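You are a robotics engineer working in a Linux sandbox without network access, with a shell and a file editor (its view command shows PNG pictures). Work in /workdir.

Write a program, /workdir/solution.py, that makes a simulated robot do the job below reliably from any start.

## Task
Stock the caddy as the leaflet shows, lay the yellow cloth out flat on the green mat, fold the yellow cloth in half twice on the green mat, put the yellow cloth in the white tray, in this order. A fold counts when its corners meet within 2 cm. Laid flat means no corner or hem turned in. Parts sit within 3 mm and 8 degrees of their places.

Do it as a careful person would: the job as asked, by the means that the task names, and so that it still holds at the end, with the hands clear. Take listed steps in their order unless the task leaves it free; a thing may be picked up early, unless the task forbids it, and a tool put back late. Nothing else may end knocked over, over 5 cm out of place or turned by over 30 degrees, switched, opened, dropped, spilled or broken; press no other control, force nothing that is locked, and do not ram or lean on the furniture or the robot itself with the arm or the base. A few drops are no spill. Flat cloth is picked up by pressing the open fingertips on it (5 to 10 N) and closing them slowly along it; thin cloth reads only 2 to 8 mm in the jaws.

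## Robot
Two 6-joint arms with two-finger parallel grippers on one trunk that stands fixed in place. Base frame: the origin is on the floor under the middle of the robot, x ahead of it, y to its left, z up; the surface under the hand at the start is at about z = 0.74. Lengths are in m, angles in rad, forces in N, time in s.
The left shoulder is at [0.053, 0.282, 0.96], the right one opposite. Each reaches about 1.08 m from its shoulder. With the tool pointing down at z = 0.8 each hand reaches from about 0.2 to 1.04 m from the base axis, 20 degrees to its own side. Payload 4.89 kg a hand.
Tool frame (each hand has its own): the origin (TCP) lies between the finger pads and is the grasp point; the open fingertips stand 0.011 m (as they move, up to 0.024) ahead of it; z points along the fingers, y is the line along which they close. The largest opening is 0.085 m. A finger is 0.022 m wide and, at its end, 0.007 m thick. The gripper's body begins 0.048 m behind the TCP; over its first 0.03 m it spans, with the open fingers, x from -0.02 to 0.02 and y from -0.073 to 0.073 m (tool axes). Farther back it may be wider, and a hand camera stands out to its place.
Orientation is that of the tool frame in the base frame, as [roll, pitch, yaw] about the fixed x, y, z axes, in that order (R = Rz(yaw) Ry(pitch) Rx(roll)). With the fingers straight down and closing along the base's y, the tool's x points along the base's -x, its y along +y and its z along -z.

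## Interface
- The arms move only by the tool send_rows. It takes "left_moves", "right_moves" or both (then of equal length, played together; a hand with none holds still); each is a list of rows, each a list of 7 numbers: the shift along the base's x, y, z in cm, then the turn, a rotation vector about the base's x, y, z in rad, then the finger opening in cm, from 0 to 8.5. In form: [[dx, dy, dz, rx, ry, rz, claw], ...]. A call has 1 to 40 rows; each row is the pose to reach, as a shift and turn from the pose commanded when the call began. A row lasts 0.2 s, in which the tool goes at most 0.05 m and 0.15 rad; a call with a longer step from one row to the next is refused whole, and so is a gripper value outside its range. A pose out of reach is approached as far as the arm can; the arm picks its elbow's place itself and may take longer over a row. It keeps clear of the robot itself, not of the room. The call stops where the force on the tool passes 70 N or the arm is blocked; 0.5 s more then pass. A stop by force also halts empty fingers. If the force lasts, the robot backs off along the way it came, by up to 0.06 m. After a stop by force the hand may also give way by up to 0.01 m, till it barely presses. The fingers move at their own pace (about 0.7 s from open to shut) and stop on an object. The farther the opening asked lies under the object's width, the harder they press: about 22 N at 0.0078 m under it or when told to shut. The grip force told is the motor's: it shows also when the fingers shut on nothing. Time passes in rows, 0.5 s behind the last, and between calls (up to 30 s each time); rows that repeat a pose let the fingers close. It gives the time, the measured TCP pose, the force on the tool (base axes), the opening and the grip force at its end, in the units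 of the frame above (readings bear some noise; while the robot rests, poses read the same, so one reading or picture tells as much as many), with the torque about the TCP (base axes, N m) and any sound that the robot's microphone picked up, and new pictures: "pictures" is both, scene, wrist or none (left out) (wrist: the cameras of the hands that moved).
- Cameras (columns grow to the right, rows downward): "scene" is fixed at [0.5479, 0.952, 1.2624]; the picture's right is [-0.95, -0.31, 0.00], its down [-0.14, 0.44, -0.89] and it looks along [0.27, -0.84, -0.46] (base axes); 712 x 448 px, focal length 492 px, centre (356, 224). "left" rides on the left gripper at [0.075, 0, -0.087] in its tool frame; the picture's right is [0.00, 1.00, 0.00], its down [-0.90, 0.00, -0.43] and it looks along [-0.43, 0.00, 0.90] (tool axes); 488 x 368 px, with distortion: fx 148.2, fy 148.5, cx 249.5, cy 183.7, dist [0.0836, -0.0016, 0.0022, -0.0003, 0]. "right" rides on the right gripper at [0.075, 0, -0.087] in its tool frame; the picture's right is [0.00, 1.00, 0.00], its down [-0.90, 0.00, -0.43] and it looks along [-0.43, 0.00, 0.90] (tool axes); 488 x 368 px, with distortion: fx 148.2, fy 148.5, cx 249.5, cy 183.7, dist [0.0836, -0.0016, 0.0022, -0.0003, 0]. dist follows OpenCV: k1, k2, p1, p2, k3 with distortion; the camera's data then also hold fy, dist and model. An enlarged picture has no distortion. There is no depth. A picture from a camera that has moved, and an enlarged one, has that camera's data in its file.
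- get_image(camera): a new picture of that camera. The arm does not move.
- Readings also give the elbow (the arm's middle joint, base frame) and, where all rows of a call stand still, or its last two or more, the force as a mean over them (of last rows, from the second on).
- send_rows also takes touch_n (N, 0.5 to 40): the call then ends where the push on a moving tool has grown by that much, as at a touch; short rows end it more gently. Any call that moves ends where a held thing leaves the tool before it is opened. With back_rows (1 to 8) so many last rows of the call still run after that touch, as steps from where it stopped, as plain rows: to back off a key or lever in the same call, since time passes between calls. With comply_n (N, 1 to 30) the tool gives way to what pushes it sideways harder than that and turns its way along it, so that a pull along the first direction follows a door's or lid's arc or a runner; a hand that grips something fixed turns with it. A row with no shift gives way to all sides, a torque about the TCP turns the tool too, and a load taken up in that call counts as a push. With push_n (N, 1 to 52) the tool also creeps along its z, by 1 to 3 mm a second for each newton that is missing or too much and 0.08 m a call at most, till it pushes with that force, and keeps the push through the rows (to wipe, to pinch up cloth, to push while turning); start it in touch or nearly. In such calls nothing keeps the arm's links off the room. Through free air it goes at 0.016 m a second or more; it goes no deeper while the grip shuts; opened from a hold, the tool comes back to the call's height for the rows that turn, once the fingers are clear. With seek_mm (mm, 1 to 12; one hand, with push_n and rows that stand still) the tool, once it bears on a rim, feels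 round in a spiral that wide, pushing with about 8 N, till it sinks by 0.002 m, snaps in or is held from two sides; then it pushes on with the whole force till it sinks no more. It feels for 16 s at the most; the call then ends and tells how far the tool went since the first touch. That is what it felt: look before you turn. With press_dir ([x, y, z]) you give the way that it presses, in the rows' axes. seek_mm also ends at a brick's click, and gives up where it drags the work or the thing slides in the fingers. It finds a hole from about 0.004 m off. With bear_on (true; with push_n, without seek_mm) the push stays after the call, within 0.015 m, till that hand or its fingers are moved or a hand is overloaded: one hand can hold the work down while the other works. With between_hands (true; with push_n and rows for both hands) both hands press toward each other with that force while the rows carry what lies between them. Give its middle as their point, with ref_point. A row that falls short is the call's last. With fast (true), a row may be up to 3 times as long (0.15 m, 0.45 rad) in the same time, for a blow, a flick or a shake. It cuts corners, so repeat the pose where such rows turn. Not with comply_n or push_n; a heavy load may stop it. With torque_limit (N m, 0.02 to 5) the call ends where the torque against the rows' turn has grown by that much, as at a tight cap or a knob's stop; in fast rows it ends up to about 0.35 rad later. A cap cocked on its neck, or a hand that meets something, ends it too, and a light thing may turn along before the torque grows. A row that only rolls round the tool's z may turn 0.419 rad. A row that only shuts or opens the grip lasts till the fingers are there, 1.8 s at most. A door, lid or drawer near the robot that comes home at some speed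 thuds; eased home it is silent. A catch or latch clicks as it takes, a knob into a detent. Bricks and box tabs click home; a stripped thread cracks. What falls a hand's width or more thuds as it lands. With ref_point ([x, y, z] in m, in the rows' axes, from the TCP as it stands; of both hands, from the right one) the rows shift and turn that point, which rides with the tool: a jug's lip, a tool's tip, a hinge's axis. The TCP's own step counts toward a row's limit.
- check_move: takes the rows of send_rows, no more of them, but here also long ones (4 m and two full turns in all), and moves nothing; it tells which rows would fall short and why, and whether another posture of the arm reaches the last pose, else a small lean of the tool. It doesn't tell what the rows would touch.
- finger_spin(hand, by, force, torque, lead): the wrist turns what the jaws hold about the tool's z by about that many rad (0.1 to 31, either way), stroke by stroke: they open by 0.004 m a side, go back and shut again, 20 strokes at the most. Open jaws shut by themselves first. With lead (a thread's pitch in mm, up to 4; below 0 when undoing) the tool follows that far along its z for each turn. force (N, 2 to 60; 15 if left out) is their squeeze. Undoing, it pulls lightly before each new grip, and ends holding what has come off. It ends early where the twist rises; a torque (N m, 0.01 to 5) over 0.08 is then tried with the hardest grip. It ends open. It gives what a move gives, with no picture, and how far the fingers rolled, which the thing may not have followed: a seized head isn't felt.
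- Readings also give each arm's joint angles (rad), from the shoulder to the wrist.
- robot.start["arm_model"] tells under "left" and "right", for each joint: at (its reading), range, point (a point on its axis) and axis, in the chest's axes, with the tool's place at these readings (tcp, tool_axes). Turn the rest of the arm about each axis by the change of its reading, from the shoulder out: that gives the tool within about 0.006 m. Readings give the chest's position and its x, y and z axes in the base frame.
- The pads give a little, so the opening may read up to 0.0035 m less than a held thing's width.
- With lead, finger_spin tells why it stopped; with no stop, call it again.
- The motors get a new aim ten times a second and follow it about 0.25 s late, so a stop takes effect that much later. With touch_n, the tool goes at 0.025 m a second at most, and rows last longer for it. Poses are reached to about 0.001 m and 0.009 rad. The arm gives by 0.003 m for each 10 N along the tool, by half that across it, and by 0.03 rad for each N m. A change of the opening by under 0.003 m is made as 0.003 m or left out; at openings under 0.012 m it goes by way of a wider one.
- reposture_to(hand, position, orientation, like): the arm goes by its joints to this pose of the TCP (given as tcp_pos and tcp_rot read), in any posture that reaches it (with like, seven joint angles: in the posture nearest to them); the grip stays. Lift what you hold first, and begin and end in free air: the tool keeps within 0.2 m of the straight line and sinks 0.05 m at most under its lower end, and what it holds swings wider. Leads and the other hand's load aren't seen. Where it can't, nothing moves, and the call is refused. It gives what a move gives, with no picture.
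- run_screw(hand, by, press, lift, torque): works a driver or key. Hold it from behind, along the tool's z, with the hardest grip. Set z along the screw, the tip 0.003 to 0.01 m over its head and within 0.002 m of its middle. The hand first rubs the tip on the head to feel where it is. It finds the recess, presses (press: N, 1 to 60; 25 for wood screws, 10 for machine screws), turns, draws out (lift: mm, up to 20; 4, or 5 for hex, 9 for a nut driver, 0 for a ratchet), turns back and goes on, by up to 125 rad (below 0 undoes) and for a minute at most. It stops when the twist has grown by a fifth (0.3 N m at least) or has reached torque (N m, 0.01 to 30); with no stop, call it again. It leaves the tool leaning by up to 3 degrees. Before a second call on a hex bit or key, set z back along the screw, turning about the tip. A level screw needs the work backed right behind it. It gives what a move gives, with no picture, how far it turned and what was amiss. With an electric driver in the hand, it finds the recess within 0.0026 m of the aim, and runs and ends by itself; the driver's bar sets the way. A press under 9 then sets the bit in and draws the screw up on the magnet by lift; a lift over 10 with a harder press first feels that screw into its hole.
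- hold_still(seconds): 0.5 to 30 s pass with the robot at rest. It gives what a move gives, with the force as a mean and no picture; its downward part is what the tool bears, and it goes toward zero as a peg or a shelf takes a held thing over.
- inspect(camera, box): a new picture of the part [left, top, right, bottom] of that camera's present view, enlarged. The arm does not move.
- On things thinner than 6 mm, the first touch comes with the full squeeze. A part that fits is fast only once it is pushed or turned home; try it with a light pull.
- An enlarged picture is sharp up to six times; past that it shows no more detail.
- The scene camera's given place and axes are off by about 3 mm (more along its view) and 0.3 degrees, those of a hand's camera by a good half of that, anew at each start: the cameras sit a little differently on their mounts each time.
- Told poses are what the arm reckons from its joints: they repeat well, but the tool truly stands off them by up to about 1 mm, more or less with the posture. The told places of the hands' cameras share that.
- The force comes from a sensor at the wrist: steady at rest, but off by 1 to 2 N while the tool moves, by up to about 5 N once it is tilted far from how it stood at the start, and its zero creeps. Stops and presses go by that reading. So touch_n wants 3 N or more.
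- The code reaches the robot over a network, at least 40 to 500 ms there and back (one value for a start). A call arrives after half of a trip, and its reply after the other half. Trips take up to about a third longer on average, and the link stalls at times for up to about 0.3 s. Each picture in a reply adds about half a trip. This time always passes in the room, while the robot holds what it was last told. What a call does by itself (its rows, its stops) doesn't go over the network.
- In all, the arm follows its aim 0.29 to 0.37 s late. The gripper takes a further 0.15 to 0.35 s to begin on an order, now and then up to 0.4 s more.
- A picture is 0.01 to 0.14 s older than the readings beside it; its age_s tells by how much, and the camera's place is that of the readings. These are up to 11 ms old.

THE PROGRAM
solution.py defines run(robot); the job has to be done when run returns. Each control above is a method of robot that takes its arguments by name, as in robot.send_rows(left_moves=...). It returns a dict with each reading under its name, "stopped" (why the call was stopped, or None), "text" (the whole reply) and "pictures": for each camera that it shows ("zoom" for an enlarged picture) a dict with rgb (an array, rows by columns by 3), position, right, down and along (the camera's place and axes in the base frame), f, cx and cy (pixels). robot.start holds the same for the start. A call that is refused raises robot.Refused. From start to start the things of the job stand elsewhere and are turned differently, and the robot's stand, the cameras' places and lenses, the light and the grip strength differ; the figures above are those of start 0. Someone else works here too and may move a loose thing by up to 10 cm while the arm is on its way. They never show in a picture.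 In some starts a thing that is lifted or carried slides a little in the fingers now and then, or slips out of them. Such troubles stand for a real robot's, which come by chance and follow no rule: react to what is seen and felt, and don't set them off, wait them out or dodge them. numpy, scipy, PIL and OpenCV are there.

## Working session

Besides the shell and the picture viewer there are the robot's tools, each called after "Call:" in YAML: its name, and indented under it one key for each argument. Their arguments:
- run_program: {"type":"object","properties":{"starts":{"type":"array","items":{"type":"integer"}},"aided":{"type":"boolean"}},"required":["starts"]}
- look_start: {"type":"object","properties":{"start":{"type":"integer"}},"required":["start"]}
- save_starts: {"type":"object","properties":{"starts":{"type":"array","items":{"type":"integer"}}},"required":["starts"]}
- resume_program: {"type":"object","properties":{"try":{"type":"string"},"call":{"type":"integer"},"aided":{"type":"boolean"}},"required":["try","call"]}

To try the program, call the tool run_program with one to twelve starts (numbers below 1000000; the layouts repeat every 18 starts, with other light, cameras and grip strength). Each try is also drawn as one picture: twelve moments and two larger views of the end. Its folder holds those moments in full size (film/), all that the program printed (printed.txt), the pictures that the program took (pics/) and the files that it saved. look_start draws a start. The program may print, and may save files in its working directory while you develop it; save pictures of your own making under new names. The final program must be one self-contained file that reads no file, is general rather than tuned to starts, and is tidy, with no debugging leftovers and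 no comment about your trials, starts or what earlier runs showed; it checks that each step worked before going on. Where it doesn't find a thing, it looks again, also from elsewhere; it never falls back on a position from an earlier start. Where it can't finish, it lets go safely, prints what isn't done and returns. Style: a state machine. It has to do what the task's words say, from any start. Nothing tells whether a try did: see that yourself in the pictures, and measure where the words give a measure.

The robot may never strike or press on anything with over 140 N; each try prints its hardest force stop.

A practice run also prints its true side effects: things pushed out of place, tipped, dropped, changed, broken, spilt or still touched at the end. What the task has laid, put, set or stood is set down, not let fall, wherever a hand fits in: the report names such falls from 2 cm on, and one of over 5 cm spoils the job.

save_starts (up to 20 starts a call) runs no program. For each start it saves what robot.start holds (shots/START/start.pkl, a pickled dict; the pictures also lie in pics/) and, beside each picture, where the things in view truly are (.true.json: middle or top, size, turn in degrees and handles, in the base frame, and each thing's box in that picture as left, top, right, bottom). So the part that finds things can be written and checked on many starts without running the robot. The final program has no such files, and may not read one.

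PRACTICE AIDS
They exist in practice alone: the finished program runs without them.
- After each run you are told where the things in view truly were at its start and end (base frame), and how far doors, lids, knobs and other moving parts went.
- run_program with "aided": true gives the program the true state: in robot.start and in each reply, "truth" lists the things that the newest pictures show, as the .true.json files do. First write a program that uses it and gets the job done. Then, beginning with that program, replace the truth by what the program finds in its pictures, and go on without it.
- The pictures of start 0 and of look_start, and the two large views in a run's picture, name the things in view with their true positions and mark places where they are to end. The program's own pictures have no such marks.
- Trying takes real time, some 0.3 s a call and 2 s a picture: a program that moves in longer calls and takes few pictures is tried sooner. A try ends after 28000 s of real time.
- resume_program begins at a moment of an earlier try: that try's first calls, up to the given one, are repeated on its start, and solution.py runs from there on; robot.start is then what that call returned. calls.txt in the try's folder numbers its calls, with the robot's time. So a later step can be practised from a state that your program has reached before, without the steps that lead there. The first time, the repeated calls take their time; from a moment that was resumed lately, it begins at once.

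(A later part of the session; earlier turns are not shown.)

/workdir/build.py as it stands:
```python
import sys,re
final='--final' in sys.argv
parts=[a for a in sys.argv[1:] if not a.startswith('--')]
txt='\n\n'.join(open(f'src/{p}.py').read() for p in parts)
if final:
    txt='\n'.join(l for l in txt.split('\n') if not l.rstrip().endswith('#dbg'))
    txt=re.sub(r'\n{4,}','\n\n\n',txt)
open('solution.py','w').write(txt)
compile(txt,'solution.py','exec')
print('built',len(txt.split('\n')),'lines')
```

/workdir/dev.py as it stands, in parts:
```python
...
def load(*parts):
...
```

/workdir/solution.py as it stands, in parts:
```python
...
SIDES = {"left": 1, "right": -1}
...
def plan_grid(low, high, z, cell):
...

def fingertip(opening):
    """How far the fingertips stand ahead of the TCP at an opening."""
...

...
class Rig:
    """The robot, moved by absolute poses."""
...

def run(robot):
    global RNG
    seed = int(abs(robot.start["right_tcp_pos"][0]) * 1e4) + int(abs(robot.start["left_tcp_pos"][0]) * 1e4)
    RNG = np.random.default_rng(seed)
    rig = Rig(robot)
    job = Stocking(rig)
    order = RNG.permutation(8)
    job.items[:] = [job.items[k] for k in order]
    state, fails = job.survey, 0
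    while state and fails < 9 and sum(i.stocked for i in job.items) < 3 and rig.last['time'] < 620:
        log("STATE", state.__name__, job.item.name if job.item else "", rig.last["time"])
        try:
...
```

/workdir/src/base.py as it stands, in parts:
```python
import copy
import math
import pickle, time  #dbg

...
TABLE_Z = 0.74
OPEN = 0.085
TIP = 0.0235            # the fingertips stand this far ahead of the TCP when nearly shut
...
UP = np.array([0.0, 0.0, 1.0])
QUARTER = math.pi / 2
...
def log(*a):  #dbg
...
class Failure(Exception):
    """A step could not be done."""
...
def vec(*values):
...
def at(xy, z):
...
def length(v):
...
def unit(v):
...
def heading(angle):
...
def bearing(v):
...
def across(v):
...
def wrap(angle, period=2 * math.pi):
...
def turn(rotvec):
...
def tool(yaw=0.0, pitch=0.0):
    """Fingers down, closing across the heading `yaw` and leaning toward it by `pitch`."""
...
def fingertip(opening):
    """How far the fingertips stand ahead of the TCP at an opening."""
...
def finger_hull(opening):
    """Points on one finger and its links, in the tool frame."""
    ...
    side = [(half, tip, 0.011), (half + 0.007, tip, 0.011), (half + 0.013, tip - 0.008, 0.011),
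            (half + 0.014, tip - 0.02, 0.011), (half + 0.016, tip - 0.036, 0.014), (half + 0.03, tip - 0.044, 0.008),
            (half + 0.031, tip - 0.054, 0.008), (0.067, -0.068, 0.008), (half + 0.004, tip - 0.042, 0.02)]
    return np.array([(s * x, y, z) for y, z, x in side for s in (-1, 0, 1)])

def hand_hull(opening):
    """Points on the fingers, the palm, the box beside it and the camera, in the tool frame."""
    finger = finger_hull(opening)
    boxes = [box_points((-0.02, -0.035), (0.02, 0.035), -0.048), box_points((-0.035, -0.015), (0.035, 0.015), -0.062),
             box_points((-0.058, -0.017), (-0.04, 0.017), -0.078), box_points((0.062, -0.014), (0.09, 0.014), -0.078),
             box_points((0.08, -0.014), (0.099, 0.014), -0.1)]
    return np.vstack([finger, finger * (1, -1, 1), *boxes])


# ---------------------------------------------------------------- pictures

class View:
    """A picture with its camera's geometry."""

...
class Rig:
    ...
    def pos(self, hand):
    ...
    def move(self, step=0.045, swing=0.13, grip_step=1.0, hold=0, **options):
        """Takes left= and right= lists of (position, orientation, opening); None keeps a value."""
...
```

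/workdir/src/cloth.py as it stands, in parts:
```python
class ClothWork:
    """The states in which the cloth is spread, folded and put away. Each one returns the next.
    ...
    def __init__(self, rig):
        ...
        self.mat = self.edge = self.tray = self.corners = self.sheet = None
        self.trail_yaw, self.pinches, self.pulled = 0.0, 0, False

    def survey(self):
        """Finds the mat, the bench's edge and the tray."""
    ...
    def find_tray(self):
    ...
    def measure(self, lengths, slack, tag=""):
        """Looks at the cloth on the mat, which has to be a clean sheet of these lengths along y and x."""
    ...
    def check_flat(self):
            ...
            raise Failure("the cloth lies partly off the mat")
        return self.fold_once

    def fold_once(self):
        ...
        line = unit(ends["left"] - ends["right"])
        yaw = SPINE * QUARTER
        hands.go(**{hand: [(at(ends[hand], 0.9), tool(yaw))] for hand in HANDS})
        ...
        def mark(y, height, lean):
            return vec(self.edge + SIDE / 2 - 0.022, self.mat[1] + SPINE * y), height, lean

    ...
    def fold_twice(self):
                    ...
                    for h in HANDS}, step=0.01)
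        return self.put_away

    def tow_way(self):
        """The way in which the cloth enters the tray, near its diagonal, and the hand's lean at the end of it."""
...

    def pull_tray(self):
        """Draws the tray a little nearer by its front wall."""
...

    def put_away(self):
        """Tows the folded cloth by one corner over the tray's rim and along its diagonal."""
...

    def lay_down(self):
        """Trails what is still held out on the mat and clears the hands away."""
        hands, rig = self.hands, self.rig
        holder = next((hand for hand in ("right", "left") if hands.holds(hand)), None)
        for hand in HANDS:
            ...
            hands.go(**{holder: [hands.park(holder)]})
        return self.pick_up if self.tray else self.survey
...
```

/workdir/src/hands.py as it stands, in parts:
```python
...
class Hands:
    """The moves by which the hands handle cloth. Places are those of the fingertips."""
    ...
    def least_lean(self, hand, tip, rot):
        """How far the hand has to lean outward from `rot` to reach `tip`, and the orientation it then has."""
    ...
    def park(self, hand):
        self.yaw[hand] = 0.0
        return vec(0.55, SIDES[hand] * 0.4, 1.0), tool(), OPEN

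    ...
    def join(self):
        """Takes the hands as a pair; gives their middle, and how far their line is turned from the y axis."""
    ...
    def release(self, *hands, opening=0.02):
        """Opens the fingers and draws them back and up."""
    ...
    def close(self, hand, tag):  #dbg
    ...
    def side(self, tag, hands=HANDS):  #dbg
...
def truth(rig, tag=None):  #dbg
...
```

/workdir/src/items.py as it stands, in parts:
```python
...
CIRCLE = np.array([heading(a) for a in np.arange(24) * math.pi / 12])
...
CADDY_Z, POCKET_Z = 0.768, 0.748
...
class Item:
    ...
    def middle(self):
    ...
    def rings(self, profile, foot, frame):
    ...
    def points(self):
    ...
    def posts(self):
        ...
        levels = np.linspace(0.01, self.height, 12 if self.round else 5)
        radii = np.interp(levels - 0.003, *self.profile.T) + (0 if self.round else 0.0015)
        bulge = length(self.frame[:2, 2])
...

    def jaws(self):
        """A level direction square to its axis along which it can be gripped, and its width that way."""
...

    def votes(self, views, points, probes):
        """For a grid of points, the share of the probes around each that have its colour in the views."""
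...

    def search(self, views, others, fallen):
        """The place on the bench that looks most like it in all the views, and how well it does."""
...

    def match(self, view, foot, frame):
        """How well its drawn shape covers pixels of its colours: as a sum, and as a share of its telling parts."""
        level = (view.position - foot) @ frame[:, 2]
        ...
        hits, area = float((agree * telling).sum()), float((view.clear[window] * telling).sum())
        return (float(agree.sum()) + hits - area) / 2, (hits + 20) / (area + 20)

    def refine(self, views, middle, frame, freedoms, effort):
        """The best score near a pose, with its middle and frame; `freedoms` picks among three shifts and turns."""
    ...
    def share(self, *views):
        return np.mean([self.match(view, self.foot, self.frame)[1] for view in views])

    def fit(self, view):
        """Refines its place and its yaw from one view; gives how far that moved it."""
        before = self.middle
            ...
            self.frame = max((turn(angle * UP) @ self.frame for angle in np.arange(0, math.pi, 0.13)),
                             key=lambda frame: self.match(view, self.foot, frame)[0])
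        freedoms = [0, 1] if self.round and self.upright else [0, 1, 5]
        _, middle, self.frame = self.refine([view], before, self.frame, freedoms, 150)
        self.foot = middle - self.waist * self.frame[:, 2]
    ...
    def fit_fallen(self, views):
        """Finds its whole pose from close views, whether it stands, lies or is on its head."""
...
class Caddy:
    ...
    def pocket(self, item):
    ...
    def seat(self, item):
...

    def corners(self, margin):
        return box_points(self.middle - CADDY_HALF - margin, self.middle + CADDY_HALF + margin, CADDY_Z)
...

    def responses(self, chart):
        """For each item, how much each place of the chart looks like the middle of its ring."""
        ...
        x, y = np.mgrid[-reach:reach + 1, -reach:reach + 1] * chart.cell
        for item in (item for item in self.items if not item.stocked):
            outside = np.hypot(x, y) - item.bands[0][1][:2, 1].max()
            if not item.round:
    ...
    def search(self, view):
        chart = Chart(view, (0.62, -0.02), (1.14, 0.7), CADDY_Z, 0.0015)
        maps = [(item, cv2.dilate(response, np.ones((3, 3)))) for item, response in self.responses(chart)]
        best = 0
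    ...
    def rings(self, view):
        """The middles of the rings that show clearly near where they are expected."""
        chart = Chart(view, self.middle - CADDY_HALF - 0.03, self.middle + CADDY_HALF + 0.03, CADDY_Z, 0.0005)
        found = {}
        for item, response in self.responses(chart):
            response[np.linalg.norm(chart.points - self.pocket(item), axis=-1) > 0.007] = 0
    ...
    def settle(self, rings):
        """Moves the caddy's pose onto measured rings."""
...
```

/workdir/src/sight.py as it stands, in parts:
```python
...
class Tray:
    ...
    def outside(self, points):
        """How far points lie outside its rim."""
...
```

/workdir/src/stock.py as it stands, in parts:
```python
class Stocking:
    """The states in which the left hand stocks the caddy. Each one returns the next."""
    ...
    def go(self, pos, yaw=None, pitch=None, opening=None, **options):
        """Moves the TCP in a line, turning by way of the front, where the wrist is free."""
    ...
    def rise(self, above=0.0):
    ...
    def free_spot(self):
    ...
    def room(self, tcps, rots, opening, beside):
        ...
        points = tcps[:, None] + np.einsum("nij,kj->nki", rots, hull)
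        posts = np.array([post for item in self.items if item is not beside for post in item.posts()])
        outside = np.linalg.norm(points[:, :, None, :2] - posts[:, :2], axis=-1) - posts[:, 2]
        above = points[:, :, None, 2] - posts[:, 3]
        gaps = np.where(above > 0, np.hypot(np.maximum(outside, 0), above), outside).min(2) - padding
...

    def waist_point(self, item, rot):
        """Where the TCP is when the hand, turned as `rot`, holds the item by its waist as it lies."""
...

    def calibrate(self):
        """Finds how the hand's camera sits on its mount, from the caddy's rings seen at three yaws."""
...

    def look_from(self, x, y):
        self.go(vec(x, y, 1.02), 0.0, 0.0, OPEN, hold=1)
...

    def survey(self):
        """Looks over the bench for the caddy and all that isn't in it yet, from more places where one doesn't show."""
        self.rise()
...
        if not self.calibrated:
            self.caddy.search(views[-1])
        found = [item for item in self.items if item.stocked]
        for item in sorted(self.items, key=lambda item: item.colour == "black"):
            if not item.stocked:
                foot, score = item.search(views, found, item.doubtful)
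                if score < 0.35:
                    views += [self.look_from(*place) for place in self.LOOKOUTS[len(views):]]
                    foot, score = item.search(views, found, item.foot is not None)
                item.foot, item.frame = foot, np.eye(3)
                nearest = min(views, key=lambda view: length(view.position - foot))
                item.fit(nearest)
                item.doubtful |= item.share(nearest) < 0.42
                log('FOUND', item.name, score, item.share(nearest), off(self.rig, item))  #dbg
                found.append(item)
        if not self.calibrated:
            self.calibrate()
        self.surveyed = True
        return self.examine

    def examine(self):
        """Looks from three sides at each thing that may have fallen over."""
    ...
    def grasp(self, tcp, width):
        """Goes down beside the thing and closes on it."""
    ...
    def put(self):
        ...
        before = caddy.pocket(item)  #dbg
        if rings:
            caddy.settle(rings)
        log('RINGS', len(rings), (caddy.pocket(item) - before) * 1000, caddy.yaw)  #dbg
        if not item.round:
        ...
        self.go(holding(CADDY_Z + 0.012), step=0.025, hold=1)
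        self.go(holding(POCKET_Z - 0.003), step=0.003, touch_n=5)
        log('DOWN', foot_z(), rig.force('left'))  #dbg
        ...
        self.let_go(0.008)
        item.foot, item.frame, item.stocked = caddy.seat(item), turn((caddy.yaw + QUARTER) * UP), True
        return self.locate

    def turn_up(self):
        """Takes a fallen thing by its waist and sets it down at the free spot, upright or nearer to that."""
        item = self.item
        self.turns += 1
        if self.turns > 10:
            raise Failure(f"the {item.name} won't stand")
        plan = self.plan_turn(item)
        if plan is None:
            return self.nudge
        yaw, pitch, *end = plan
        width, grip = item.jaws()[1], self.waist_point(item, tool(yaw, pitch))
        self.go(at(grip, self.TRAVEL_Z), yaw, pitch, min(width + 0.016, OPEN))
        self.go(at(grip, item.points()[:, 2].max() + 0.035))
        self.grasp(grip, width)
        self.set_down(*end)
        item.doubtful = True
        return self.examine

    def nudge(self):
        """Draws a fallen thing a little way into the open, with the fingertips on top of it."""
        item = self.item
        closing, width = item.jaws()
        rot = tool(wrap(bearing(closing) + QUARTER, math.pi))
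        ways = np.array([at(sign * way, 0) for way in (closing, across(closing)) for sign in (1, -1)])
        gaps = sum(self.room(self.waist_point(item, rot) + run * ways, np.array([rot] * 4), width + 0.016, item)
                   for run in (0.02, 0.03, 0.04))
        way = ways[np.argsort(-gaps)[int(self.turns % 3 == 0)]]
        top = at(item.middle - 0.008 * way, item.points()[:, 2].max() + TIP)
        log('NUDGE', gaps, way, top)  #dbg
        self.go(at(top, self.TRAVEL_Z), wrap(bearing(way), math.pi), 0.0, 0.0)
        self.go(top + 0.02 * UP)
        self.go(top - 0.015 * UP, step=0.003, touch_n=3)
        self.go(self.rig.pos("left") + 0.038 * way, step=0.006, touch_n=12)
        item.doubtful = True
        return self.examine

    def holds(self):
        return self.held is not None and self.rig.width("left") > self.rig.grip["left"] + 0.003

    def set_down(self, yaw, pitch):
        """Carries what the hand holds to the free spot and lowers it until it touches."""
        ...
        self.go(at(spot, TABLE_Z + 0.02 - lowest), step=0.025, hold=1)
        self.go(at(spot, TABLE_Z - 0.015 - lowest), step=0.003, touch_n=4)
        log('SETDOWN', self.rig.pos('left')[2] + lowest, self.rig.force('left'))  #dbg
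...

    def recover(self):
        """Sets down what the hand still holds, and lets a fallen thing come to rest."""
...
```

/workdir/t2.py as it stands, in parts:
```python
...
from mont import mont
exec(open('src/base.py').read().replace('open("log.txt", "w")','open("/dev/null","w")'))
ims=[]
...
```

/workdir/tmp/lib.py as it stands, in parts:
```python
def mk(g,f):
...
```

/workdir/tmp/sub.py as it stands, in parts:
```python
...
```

View /workdir/tmp/m.png

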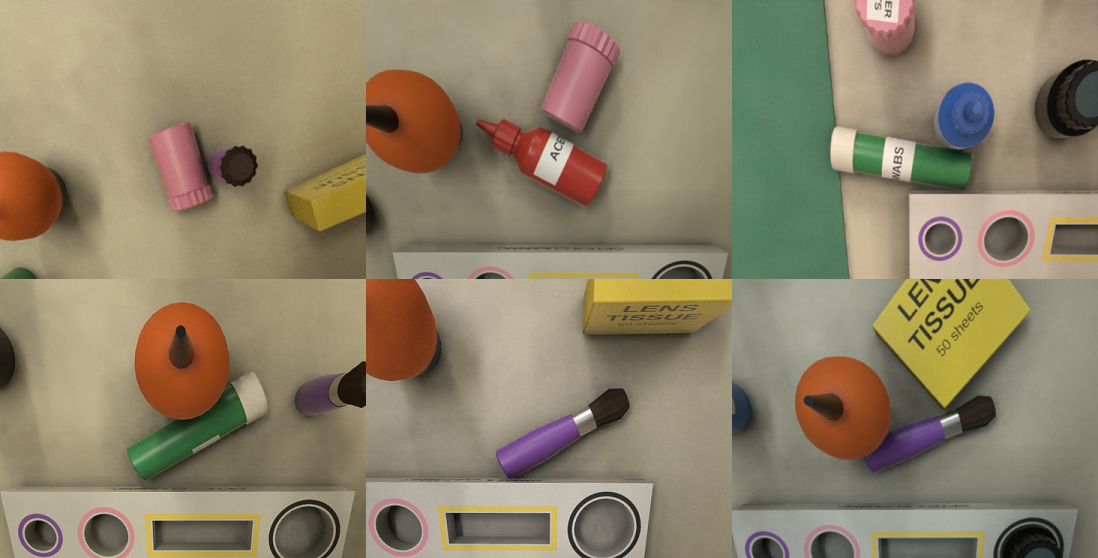

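```bash
cd /workdir; python3 - <<'E'
import sys; sys.path.insert(0,'tmp')
from sub import sub
s=open('src/base.py').read()
a=s.index('def hand_hull'); b=s.index('# ---------------------------------------------------------------- pictures')
s=s[:a]+'''def hand_hull(opening):
    """Points on the fingers, the palm, the box beside it and the camera, in the tool frame."""
    finger = finger_hull(opening)
    finger = np.vstack([finger, (finger[3:-3] + finger[6:]) / 2])
    faces = (((-0.02, -0.035), (0.02, 0.035), -0.048), ((-0.035, -0.015), (0.035, 0.015), -0.062),
             ((-0.014, -0.069), (0.014, 0.069), -0.066), ((-0.058, -0.017), (-0.04, 0.017), -0.078),
             ((0.062, -0.014), (0.09, 0.014), -0.078), ((0.08, -0.014), (0.099, 0.014), -0.1))
    body = [(x, y, z) for low, high, z in faces
            for x, y in itertools.product(*(np.linspace(a, b, 2 + int((b - a) / 0.016)) for a, b in zip(low, high)))]
    return np.vstack([finger, finger * (1, -1, 1), body])


'''+s[b:]
s=s.replace('import copy\n','import copy\nimport itertools\n').replace('(half + 0.03, tip - 0.044, 0.008)','(half + 0.03, tip - 0.044, 0.012)').replace('(half + 0.031, tip - 0.054, 0.008), (0.067, -0.068, 0.008)','(half + 0.031, tip - 0.054, 0.012), (0.067, -0.068, 0.012)')
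open('src/base.py','w').write(s)

s=open('src/items.py').read()
a=s.index('    def jaws(self)'); b=s.index('    def votes(')
s=s[:a]+'''    def closing(self):
        """A level direction square to its axis along which the jaws can close on it."""
        return unit(across(self.frame[:, 2]) if self.round else self.frame[:2, self.thin_side()])

    def thin_side(self):
        return int(abs(self.frame[2, 1]) < 0.6)

    def widths(self, level, reach):
        """Its widths along that direction, within `reach` of a level over its foot."""
        radii = np.interp(level + np.linspace(-reach, reach, 13), *self.profile.T)
        return 2 * radii * (1 if self.round else self.section[0, self.thin_side()])

    def holds(self):
        """The levels at which it is even enough to be gripped."""
        levels = [self.waist, *np.linspace(0.002, self.height - 0.002, 8)]
        return [level for level in levels if np.ptp(self.widths(level, 0.011)) < 0.005 < self.widths(level, 0.011).min() / 2]

'''+s[b:]
s=s.replace('radii = np.interp(levels - 0.003, *self.profile.T) + (0 if self.round else 0.0015)','radii = np.interp(levels - 0.003, *self.profile.T).clip(0.007) + (0 if self.round else 0.0015)')
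s=s.replace('''        """How well its drawn shape covers pixels of its colours: as a sum, and as a share of its telling parts."""''','''        """Draws it into a view; gives a score, and the agreeing and the whole area of its telling parts."""''')
s=s.replace('return (float(agree.sum()) + hits - area) / 2, (hits + 20) / (area + 20)','return (float(agree.sum()) + hits - area) / 2, hits, area')
s=s.replace('''        return np.mean([self.match(view, self.foot, self.frame)[1] for view in views])
''','''        """How much of it has its colours in the views."""
        _, hits, area = np.sum([self.match(view, self.foot, self.frame) for view in views], 0)
        return (hits + 20) / (area + 20)
''')
s=s.replace('''    def fit(self, view):
        """Refines its place and its yaw from one view; gives how far that moved it."""''','''    def fit(self, *views):
        """Refines its place and its yaw; gives how far that moved it."""''')
s=s.replace('key=lambda frame: self.match(view, self.foot, frame)[0])','key=lambda frame: sum(self.match(view, self.foot, frame)[0] for view in views))')
s=s.replace('self.refine([view], before','self.refine(views, before')
open('src/items.py','w').write(s)

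s=open('src/stock.py').read()
a=s.index('    def waist_point'); b=s.index('    def calibrate')
s=s[:a]+'''    def fallen_point(self, item, level, rot):
        """Where the TCP is when the hand, turned as `rot`, holds the item at a level as it lies."""
        tip = item.foot + level * item.frame[:, 2] + 0.008 * rot[:, 2]
        ground = max(item.points()[:, 2].min(), TABLE_Z + 0.001)
        tip[2] = max(tip[2], ground + 0.003 + 0.011 * abs(rot[2, 0]))
        return tip - fingertip(item.widths(level, 0.011).max()) * rot[:, 2]

    def fallen_grips(self, item):
        """The grips on a fallen thing that leave the hand room, as (room, level, opening, yaw, pitch)."""
        free = item.round and item.frame[2, 2] < -0.9
        yaws = np.arange(-2.7, 2.71, 0.45) if free else wrap(bearing(item.closing()) + vec(QUARTER, -QUARTER))
        angles = list(itertools.product(yaws, np.linspace(-0.9, 0.9, 19)))
        rots = np.array([tool(*pair) for pair in angles])
        for level in item.holds():
            opening = min(item.widths(level, 0.025).max() + 0.012, OPEN)
            tcps = np.array([self.fallen_point(item, level, rot) for rot in rots])
            for room, tcp, rot, pair in zip(self.room(tcps, rots, opening, item), tcps, rots, angles):
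                x, _, z = ((item.points() - tcp) @ rot).T
                at_palm = np.any(z < np.where(abs(x) < 0.03, -0.044, -0.07))
                at_leaflet = (tcp - 0.25 * rot[:, 2])[0] > max(self.caddy.middle[0], tcp[0]) + 0.03
                if room > 0 and not at_palm and not at_leaflet:
                    yield room, level, opening, *pair

    def plan_turn(self, item):
        """A grip on a fallen thing, with the yaw and pitch that set it down upright or else a step nearer to that."""
        axis, spot = item.frame[:, 2], self.free_spot()
        goals = ((0, 0), (QUARTER, self.HANDY), (-QUARTER, self.HANDY - math.pi), (QUARTER, 0), (math.pi, 0))
        plans = []
        for room, level, opening, yaw, pitch in self.fallen_grips(item):
            held = (item.points() - self.fallen_point(item, level, tool(yaw, pitch))) @ tool(yaw, pitch)
            for rank, (tilt, end_yaw) in enumerate(goals):
                end_pitch = wrap(pitch + math.atan2(axis[:2] @ heading(yaw), axis[2]) - tilt)
                if -0.5 < end_pitch < 0.78:
                    rot = tool(end_yaw, end_pitch)
                    tcp = at(spot, TABLE_Z + 0.002 - (held @ rot[2]).min())
                    if self.room(tcp[None], rot[None], opening, item)[0] > 0.003:
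                        worth = room - 0.005 * max(abs(pitch), abs(end_pitch)) - 0.1 * abs(level - item.waist)
                        plans.append((room > 0.004, -rank, worth, (level, opening, yaw, pitch, end_yaw, end_pitch)))
                        break
        log('TURN', item.name, len(plans), *([max(plans)[1], max(plans)[2], np.array(max(plans)[3])] if plans else []))  #dbg
        return max(plans)[-1] if plans else None

'''+s[b:]
a=s.index('    def turn_up'); b=s.index('    def holds(self)')
s=s[:a]+'''    def turn_up(self):
        """Takes a fallen thing and sets it down at the free spot, upright or nearer to that."""
        item = self.item
        self.turns += 1
        if self.turns > 12:
            raise Failure(f"the {item.name} won't stand")
        plan = self.plan_turn(item)
        if plan is None or (self.turns % 3 == 0 and length(item.middle[:2] - self.free_spot()) > 0.08):
            return self.nudge
        level, opening, yaw, pitch, *end = plan
        grip = self.fallen_point(item, level, tool(yaw, pitch))
        self.go(at(grip, self.TRAVEL_Z), yaw, pitch, opening)
        self.go(grip + 0.05 * UP, step=0.02, hold=1)
        self.grasp(grip, item.widths(level, 0.011).max())
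        self.set_down(*end)
        item.doubtful = True
        return self.examine

    def nudge(self):
        """Draws a fallen thing a little way into the open, with the fingertips on top of it."""
        item, strokes = self.item, []
        closing, width = item.closing(), item.widths(item.waist, 0.011).max()
        rot = tool(wrap(bearing(closing) + QUARTER, math.pi))
        for way in (closing, -closing, across(closing), -across(closing)):
            runs = np.outer((0.015, 0.025, 0.04), at(way, 0))
            gain = self.room(self.fallen_point(item, item.waist, rot) + runs, np.array([rot] * 3), width, item).sum()
            top = at(item.middle[:2] - 0.008 * way, item.points()[:, 2].max() + TIP + 0.003)
            for yaw in wrap(bearing(way) + vec(0, math.pi)):
                room = self.room(top + runs - runs[0], np.array([tool(yaw)] * 3), 0.0, item).min()
                strokes.append((gain + 5 * room, top, way, yaw))
        _, top, way, yaw = max(strokes, key=lambda stroke: stroke[0])
        log('NUDGE', np.array([s[0] for s in strokes]), way, top)  #dbg
        self.go(at(top, self.TRAVEL_Z), yaw, 0.0, 0.0)
        self.go(top + 0.05 * UP)
        self.go(top, touch_n=6, hold=1)
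        self.rig.move(left=[(None, None, None)] * 5 + [(self.rig.pos("left") + at(0.036 * way, 0), None, None)],
                      step=0.006, push_n=4, press_dir=[0, 0, -1])
        item.doubtful = True
        return self.examine

'''+s[b:]
s=s.replace('''                item.foot, item.frame = foot, np.eye(3)
                nearest = min(views, key=lambda view: length(view.position - foot))
                item.fit(nearest)
                item.doubtful |= item.share(nearest) < 0.42
                log('FOUND', item.name, score, item.share(nearest), off(self.rig, item))  #dbg
''','''                before, fallen = item.foot, not item.upright
                item.foot, item.frame = foot, np.eye(3)
                item.fit(*views)
                moved = before is not None and length(item.foot - before) > 0.008
                item.doubtful |= fallen or moved or item.share(*views) < 0.42
                log('FOUND', item.name, score, item.share(*views), off(self.rig, item), item.doubtful)  #dbg
''')
s=s.replace('''turn((caddy.yaw + QUARTER) * UP), True
''','''turn((caddy.yaw + QUARTER) * UP), True
        self.turns = 0
''')
s=s.replace('''        posts = np.array([post for item in self.items if item is not beside for post in item.posts()])
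''','''        posts = np.array([post for item in self.items if item is not beside for post in item.posts()])
        posts = posts[np.argsort(np.linalg.norm(posts[:, :2] - tcps[0, :2], axis=1))[:70]]
''')
s=s.replace('step=0.003, touch_n=4)','step=0.003, touch_n=5)')
open('src/stock.py','w').write(s)
E
cat > tmp/t11.py <<'E'
import dev, numpy as np, glob, re
exec(dev.load('base','colour','items','stock')); exec(open('tmp/lib.py').read())
# survey shares, and turn plans for the crowded cases
for s in (0,3,7,10,13,16):
    g=rig_of(s); S=Stocking(g); L=open(f'runs/036_start{s}/log.txt').read()
    fs=sorted(glob.glob(f'runs/036_start{s}/z*_survey.pkl'))
    for k in (0,3):
        views=[mk(g,f) for f in fs[k:k+3]]; out=[]; found=[]
        for it in sorted(S.items,key=lambda i:i.colour=='black'):
            t=next((tr(v,it.name) for v in views if tr(v,it.name)),None)
            foot,score=it.search(views,found,bool(k and t.get('tilt',0)>10)); it.foot,it.frame=foot,np.eye(3); it.fit(*views); found.append(it)
            out.append(f"{it.colour[:3]}{'*' if t.get('tilt',0)>10 else ''} {score:.2f}/{it.share(*views):.2f}/{length(it.foot[:2]-t['centre'][:2])*1000:.0f}")
        print(s,*out)
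    c=tr(views[2],'cleaning caddy'); S.caddy.middle=vec(*c['centre'][:2])
    ex=sorted(glob.glob(f'runs/036_start{s}/z*_examine.pkl')); n=int(fs[3].split('/z')[1][:3])
    ex=[f for f in ex if int(f.split('/z')[1][:3])>n][:3]; views=[mk(g,f) for f in ex]
    name=re.search(r'DROPPED (\D+) ',L)[1]; it=next(i for i in S.items if i.name==name)
    t=time.time(); it.fit_fallen(views); t1=time.time(); p=S.plan_turn(it); print('   ',name,it.share(*views).round(2),None if p is None else np.round(p,3),round(t1-t,1),round(time.time()-t1,1), [round(g[0]*1000) for g in sorted(S.fallen_grips(it))[-1:]])
E
python3 - < tmp/t11.py; python3 - < tmp/t2.py 2>&1 | tail -3
```

```text
0 ora 0.86/0.90/2 red 0.73/0.79/3 blu 0.78/0.85/4 gre 0.35/0.80/3 yel 0.97/0.97/4 pin 0.55/0.86/2 pur 0.53/0.78/2 bla 0.45/0.60/3
0 ora 0.87/0.89/1 red 0.72/0.79/1 blu 0.77/0.85/1 gre 0.34/0.80/1 yel 0.97/0.97/2 pin* 0.91/0.70/3 pur 0.49/0.76/1 bla 0.49/0.66/2
    finger cot tub 0.82 [0.002 0.042 0.315 0.2   1.9   0.17 ] 2.9 0.3 [6]
3 ora 0.90/0.92/1 red 0.53/0.92/1 blu 0.78/0.85/1 gre 0.44/0.87/0 yel 0.94/0.97/1 pin 0.55/0.87/1 pur 0.55/0.85/1 bla 0.62/0.69/1
3 ora 0.89/0.92/1 red* 0.74/0.47/31 blu 0.77/0.85/1 gre 0.43/0.87/1 yel 0.95/0.97/1 pin* 0.94/0.76/3 pur 0.56/0.85/1 bla 0.60/0.68/2
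    acetone dropper 0.85 [ 2.000e-03  4.400e-02 -2.019e+00  2.000e-01  1.900e+00  2.370e-01] 4.6 0.3 [12]
7 ora 0.91/0.90/1 red 0.78/0.86/1 blu 0.78/0.85/2 gre 0.39/0.83/2 yel 0.98/0.98/1 pin 0.52/0.86/2 pur 0.37/0.65/1 bla 0.52/0.73/2
7 ora 0.92/0.90/0 red* 0.78/0.39/12 blu 0.77/0.86/1 gre 0.37/0.83/1 yel 0.98/0.97/0 pin 0.51/0.85/1 pur 0.37/0.63/0 bla 0.48/0.69/0
    acetone dropper 0.85 [ 0.039  0.044  2.289 -0.9    0.     0.687] 5.2 0.2 [12]
10 ora 0.89/0.89/2 red 0.77/0.85/2 blu 0.77/0.87/1 gre 0.43/0.85/1 yel 0.97/0.97/1 pin 0.58/0.78/1 pur 0.50/0.73/2 bla 0.55/0.73/1
10 ora 0.89/0.89/1 red 0.79/0.85/1 blu 0.77/0.88/2 gre* 0.57/0.33/29 yel 0.97/0.97/1 pin 0.59/0.79/0 pur 0.51/0.76/1 bla 0.58/0.76/1
    swab tube 0.76 [ 0.067  0.039 -1.743 -0.8    0.     0.766] 3.9 0.5 [12]
13 ora 0.88/0.92/0 red 0.55/0.81/2 blu 0.81/0.89/1 gre 0.52/0.91/1 yel 0.97/0.92/1 pin 0.59/0.89/1 pur 0.55/0.81/0 bla 0.53/0.69/1
13 ora 0.87/0.92/1 red 0.54/0.83/2 blu 0.80/0.89/0 gre* 0.67/0.48/36 yel 0.97/0.94/1 pin 0.59/0.87/1 pur 0.54/0.81/1 bla 0.52/0.70/1
    swab tube 0.75 None 4.3 0.3 []
16 ora 0.84/0.91/1 red 0.84/0.89/1 blu 0.86/0.91/2 gre 0.45/0.83/2 yel 0.97/0.97/1 pin 0.50/0.68/1 pur 0.49/0.79/1 bla 0.60/0.82/1
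16 ora 0.83/0.90/1 red 0.83/0.90/1 blu 0.88/0.91/1 gre 0.43/0.83/1 yel 0.97/0.97/1 pin 0.48/0.67/0 pur* 0.91/0.51/37 bla 0.59/0.81/0
    lens brush 0.97 [0.063 0.031 2.025 0.1   1.9   0.169] 3.0 0.4 [12]
Traceback (most recent call last):
  File "<stdin>", line 25, in <module>
ValueError: too many values to unpack (expected 4)
```

```bash
cd /workdir && for d in runs/029_* runs/030_*; do echo $(basename $d) $(grep RINGS $d/log.txt | awk '{printf $2" "}'); done; grep -h "moved\|isn't where" runs/030_*/printed.txt; ls runs/030_start8; grep -v "send_rows\|inspect" runs/030_start8/calls.txt | head -5
```

```text
029_start0 8 7 6 5 4 1 2 1
029_start2 6 7 6 5 4 1 2 1
029_start5 5 7 6 5 4 3 2 1
029_start6 8 7 6 4 4 3 2 1
030_start1 8 7 6 5 4
030_start10 8 7 6 5 4 3 2 1
030_start11 8 7 6 5 4 1 2 1
030_start12 7 7 6 5 4 2 2 1
030_start13
030_start14 8 7 6 5 4 3 2 1
030_start15 5 7 6 5 4 1 2 1
030_start3 8 7 6 5 4 1 2 1
030_start4 8 7 6 5 4 1 2 1
030_start7 8 7 6 4 4 1 2 1
030_start8 5 7 6 5 4 1 2 1
030_start9 8 7 6 5 4 1 2 1
FAIL take the finger cot tub has moved
FAIL take the finger cot tub has moved
calls.txt
film
film.png
log.txt
pics
printed.txt
solution.py
z002_survey.pkl
z004_survey.pkl
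z006_survey.pkl
z008_calib.pkl
z010_calib.pkl
z012_calib.pkl
z014_top.pkl
z017_pre.pkl
z022_rings.pkl
z025_hover.pkl
z030_around.pkl
z031_top.pkl
z034_pre.pkl
z039_rings.pkl
z042_hover.pkl
z047_around.pkl
z048_top.pkl
z051_pre.pkl
z056_rings.pkl
z059_hover.pkl
z064_around.pkl
z065_top.pkl
z068_pre.pkl
z073_rings.pkl
z076_hover.pkl
z081_around.pkl
z082_top.pkl
z085_pre.pkl
z090_rings.pkl
z093_hover.pkl
z098_around.pkl
z099_top.pkl
z102_pre.pkl
z107_rings.pkl
z110_hover.pkl
z116_around.pkl
z117_top.pkl
z120_pre.pkl
z121_fail.pkl
z122_failscene.pkl
z125_survey.pkl
z127_survey.pkl
z129_survey.pkl
z131_top.pkl
z134_pre.pkl
z139_rings.pkl
z142_hover.pkl
z147_around.pkl
z148_top.pkl
z151_pre.pkl
z156_rings.pkl
z159_hover.pkl
z164_stocked.pkl
```

```bash
cd /workdir && python3 - <<'E'
import sys; sys.path.insert(0,'tmp')
from sub import sub
s=open('src/stock.py').read()
a=s.index('    def survey(self)'); b=s.index('    def examine(self)')
s=s[:a]+'''    def survey(self):
        """Looks over the bench for the caddy and all that isn't in it yet, from more places where one doesn't show."""
        self.rise()
        views = [self.look_from(*place) for place in self.LOOKOUTS[:3]]
        found = [item for item in self.items if item.stocked]
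        if not self.calibrated or 2 * len(self.caddy.rings(views[2])) < len(self.items) - len(found):
            self.caddy.search(views[2])
            for item in found:
                self.caddy.enter(item)
        for item in sorted(self.items, key=lambda item: item.colour == "black"):
            if not item.stocked:
                before = item.foot
                item.doubtful |= not item.upright
                if item.search(views, found, before if item.doubtful else None) < 0.55:
                    views += [self.look_from(*place) for place in self.LOOKOUTS[len(views):]]
                    item.search(views, found, before)
                item.doubtful |= item.share(*views) < 0.45 or (before is not None and length(item.foot - before) > 0.008)
                log('FOUND', item.name, item.share(*views), off(self.rig, item), item.doubtful)  #dbg
                found.append(item)
        if not self.calibrated:
            self.calibrate()
        self.surveyed = True
        return self.examine

'''+s[b:]
s=s.replace('''        if rings:
            caddy.settle(rings)
''','''        if not rings:
            raise Failure("the caddy isn't where it was")
        caddy.settle(rings)
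''')
s=s.replace('''        item.foot, item.frame, item.stocked = caddy.seat(item), turn((caddy.yaw + QUARTER) * UP), True
''','''        caddy.enter(item)
''')
s=s.replace('''    def look_from(self''','''    def begin(self):
        self.rig.move(right=[(resting_place("right"), tool(), OPEN)])
        return self.survey

    def look_from(self''')
open('src/stock.py','w').write(s)

s=open('src/items.py').read()
a=s.index('    def search(self, views, others'); b=s.index('    def match(')
s=s[:a]+'''    def search(self, views, others, fallen_near):
        """Stands it where the bench looks most like it in all the views; gives how well it shows there."""
        points = plan_grid((0.54, -0.3), (1.12, 0.74), TABLE_Z, 0.004)
        score = self.votes(views, points, [at(0.65 * r * offset, z) for colours, profile in self.bands
                                           if colours == [self.colour] for offset in CIRCLE[::8]
                                           for z, r in (profile[0] * 0.7 + profile[1] * 0.3, profile[-1])])
        if fallen_near is not None:
            for level in (0, CADDY_Z - TABLE_Z):
                lump = [at(0.3 * self.width * offset, level + 0.6 * self.width) for offset in CIRCLE[::4]]
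                score = np.maximum(score, self.votes(views, points, lump))
            score *= 1 - 0.5 * np.linalg.norm(points - fallen_near, axis=-1)
        for decoy in self.decoys:
            score[np.linalg.norm(points[..., :2] - decoy, axis=-1) < 0.05] *= 0.6
        for other in others:
            score[np.linalg.norm((points - other.middle)[..., :2], axis=-1) < other.radius + self.radius + 0.004] = 0
        self.foot, self.frame = points[np.unravel_index(score.argmax(), score.shape)], np.eye(3)
        self.fit(*views)
        return max(float(score.max()), self.share(*views))

'''+s[b:]
s=s.replace('''    def corners(self, margin):''','''    def enter(self, item):
        """Notes that the item sits in its pocket."""
        item.foot, item.frame, item.stocked = self.seat(item), turn((self.yaw + QUARTER) * UP), True

    def corners(self, margin):''')
s=s.replace('def responses(self, chart):','def responses(self, chart, items):').replace('for item in (item for item in self.items if not item.stocked):\n            outside','for item in items:\n            outside')
s=s.replace('for item, response in self.responses(chart)]','for item, response in self.responses(chart, self.items)]').replace('for item, response in self.responses(chart):','for item, response in self.responses(chart, [item for item in self.items if not item.stocked]):')
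s=s.replace('"""The middles of the rings that show','"""The middles of the empty pockets\' rings that show')
open('src/items.py','w').write(s)

sub('base','''def fingertip(opening):''','''def resting_place(hand):
    return vec(0.55, SIDES[hand] * 0.4, 1.0)


def fingertip(opening):''')
sub('hands','return vec(0.55, SIDES[hand] * 0.4, 1.0), tool(), OPEN','return resting_place(hand), tool(), OPEN')

s=open('src/cloth.py').read()
a=s.index('    def tow_way'); b=s.index('    def pull_tray')
s=s[:a]+'''    def tow_marks(self):
        """The places and heights that lead over the tray's corner, and the hand's lean at the last of them."""
        tray = self.tray
        diagonal, nearer = (heading(tray.yaw - QUARTER / 2 - veer) for veer in (0, np.clip(tray.yaw, 0, 0.2)))
        marks = [at(tray.middle + run, TRAY_Z + height) for run, height in (
            (-0.19 * diagonal, 0.035), (-0.15 * diagonal, 0.045), (-0.06 * diagonal, 0.045), (0 * diagonal, 0.04),
            (0.055 * nearer, 0.025), (0.078 * nearer, 0.011))]
        return marks, self.hands.least_lean("right", marks[-1], tool(bearing(nearer)))[0]

'''+s[b:]
a=s.index('    def put_away'); b=s.index('    def lay_down')
s=s[:a]+'''    def check_folds(self):
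        self.measure([SIDE / 2 + 0.004] * 2, 0.02, "fold2")
        self.done = 2
        self.hands.go(left=[self.hands.park("left")])
        self.find_tray()
        if self.tow_marks()[1] > 0.6 and not self.pulled:
            self.pull_tray()
        return self.put_away

    def put_away(self):
        """Tows the folded cloth into the tray by the corner at which its outer layer wraps the others."""
        hands, corner = self.hands, self.sheet.corner
        behind = unit(corner[1, 1] - corner[-1, -1])
        spot, rot = corner[-1, -1] + 0.026 * behind, tool(bearing(-behind))

        def low(height, opening):
            return at(spot, MAT_Z + height) - rot[:, 2] * fingertip(opening), rot, opening

        hands.move(right=[low(0.1, 0.08), low(0.05, 0.08), low(0.002, 0.08)], hold=1)
        for opening in (0.06, 0.04, 0.025, 0.012, 0, 0):
            hands.move(right=[low(0.0015, opening)], hold=1)
        hands.close('right', 'towgrip'); log('TOWGRIP', self.rig.width('right'), self.tow_marks()[1]); truth(self.rig, 'grip')  #dbg
        if self.rig.width("right") < 0.003:
            raise Failure("missed the folded cloth")
        marks = self.tow_marks()[0]
        marks.insert(0, at(spot + 0.02 * unit(unit(marks[0][:2] - spot) - behind), MAT_Z + 0.017))
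        path, here, trailer = [], at(spot, MAT_Z), spot + 0.06 * behind
        for mark in marks:
            for place in np.linspace(here, mark, math.ceil(length(mark - here) / 0.014) + 1)[1:]:
                ahead = unit(place[:2] - trailer)
                trailer = place[:2] - 0.06 * ahead
                path.append((place, tool(bearing(ahead))))
            here = mark
        hands.go(right=path, swing=0.1)
        hands.side('tow', ['right']); truth(self.rig, 'tow')  #dbg
        hands.release("right", opening=0.026)
        return self.check_tray

    def check_tray(self):
        hands = self.hands
        self.find_tray()
        middle = self.tray.middle
        outline = hands.outline("right", at(middle - (0.09, 0), 0.95), 0.35, middle - 0.2, middle + 0.2, "tray")
        truth(self.rig, 'tray'); log('INTRAY', self.tray.outside(outline.points).max(), outline.area, cv2.minAreaRect(np.float32(outline.points))[1])  #dbg
        if self.tray.outside(outline.points).max() > 0.012:
            raise Failure("the cloth hangs out of the tray")
        self.done = 3
        hands.go(right=[hands.park("right")])
        return None

'''+s[b:]
s=s.replace('''        return self.put_away

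    def tow_marks''','''        return self.check_folds

    def tow_marks''')
s=s.replace('def lay_down(self)','def recover(self)').replace('''        hands, rig = self.hands, self.rig
        holder =''','''        hands, rig, self.done = self.hands, self.rig, 0
        holder =''')
s=s.replace('SPINE = -1; END = -1; DEPTH = 0.026  #dbg\n','')
s=s.replace('yaw = SPINE * QUARTER','yaw = -QUARTER').replace('self.mat[1] + SPINE * y','self.mat[1] - y')
s=s.replace('''        self.trail_yaw, self.pinches, self.pulled = 0.0, 0, False

    def survey(self):''','''        self.trail_yaw, self.pinches, self.pulled, self.done = 0.0, 0, False, 0

    def missing(self):
        return ["laying the cloth out flat", "folding it twice", "putting it in the tray"][self.done:]

    def begin(self):''').replace('self.pick_up if self.tray else self.survey','self.pick_up if self.tray else self.begin')
s=s.replace('''        return self.fold_once
''','''        self.done = 1
        return self.fold_once
''')
open('src/cloth.py','w').write(s)
open('src/main.py','w').write('''

# ---------------------------------------------------------------- the job

def carry_out(job, refusal, patience):
    """Runs a job's states to their end. A failed state leads to its recovery; tells whether it got there."""
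    state, failures = job.begin, 0
    while state:
        log("STATE", state.__name__, job.rig.last["time"])  #dbg
        try:
            following = state()
        except (Failure, refusal) as why:
            failures += 1
            print(f"{state.__name__}: {why}")
            log("FAIL", state.__name__, why); Hands(job.rig).side("fail")  #dbg
            following = job.recover
        if failures > patience + 2 or (failures > patience and following != job.recover):
            return False
        state = following
    return True


def run(robot):
    rig = Rig(robot)
    jobs = Stocking(rig), ClothWork(rig)
    for job in jobs:
        if not carry_out(job, robot.Refused, patience=12):
            print("Not done:", ", ".join(step for job in jobs for step in job.missing()))
            return
    print("All done.")
''')
open('src/exp24.py','w').write('''

def run(robot):
    rig = Rig(robot)
    job = ClothWork(rig)
    rig.move(left=[(vec(0.7, 0.2, 1.05), tool(), OPEN)])
    try:
        print(carry_out(job, robot.Refused, patience=2))
    except Exception as e:
        import traceback; log(traceback.format_exc()); print(repr(e)[:200])
''')
E
python3 build.py base colour items sight hands cloth main exp24; python3 -m pyflakes solution.py 2>/dev/null | head
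```

```text
built 1375 lines
```

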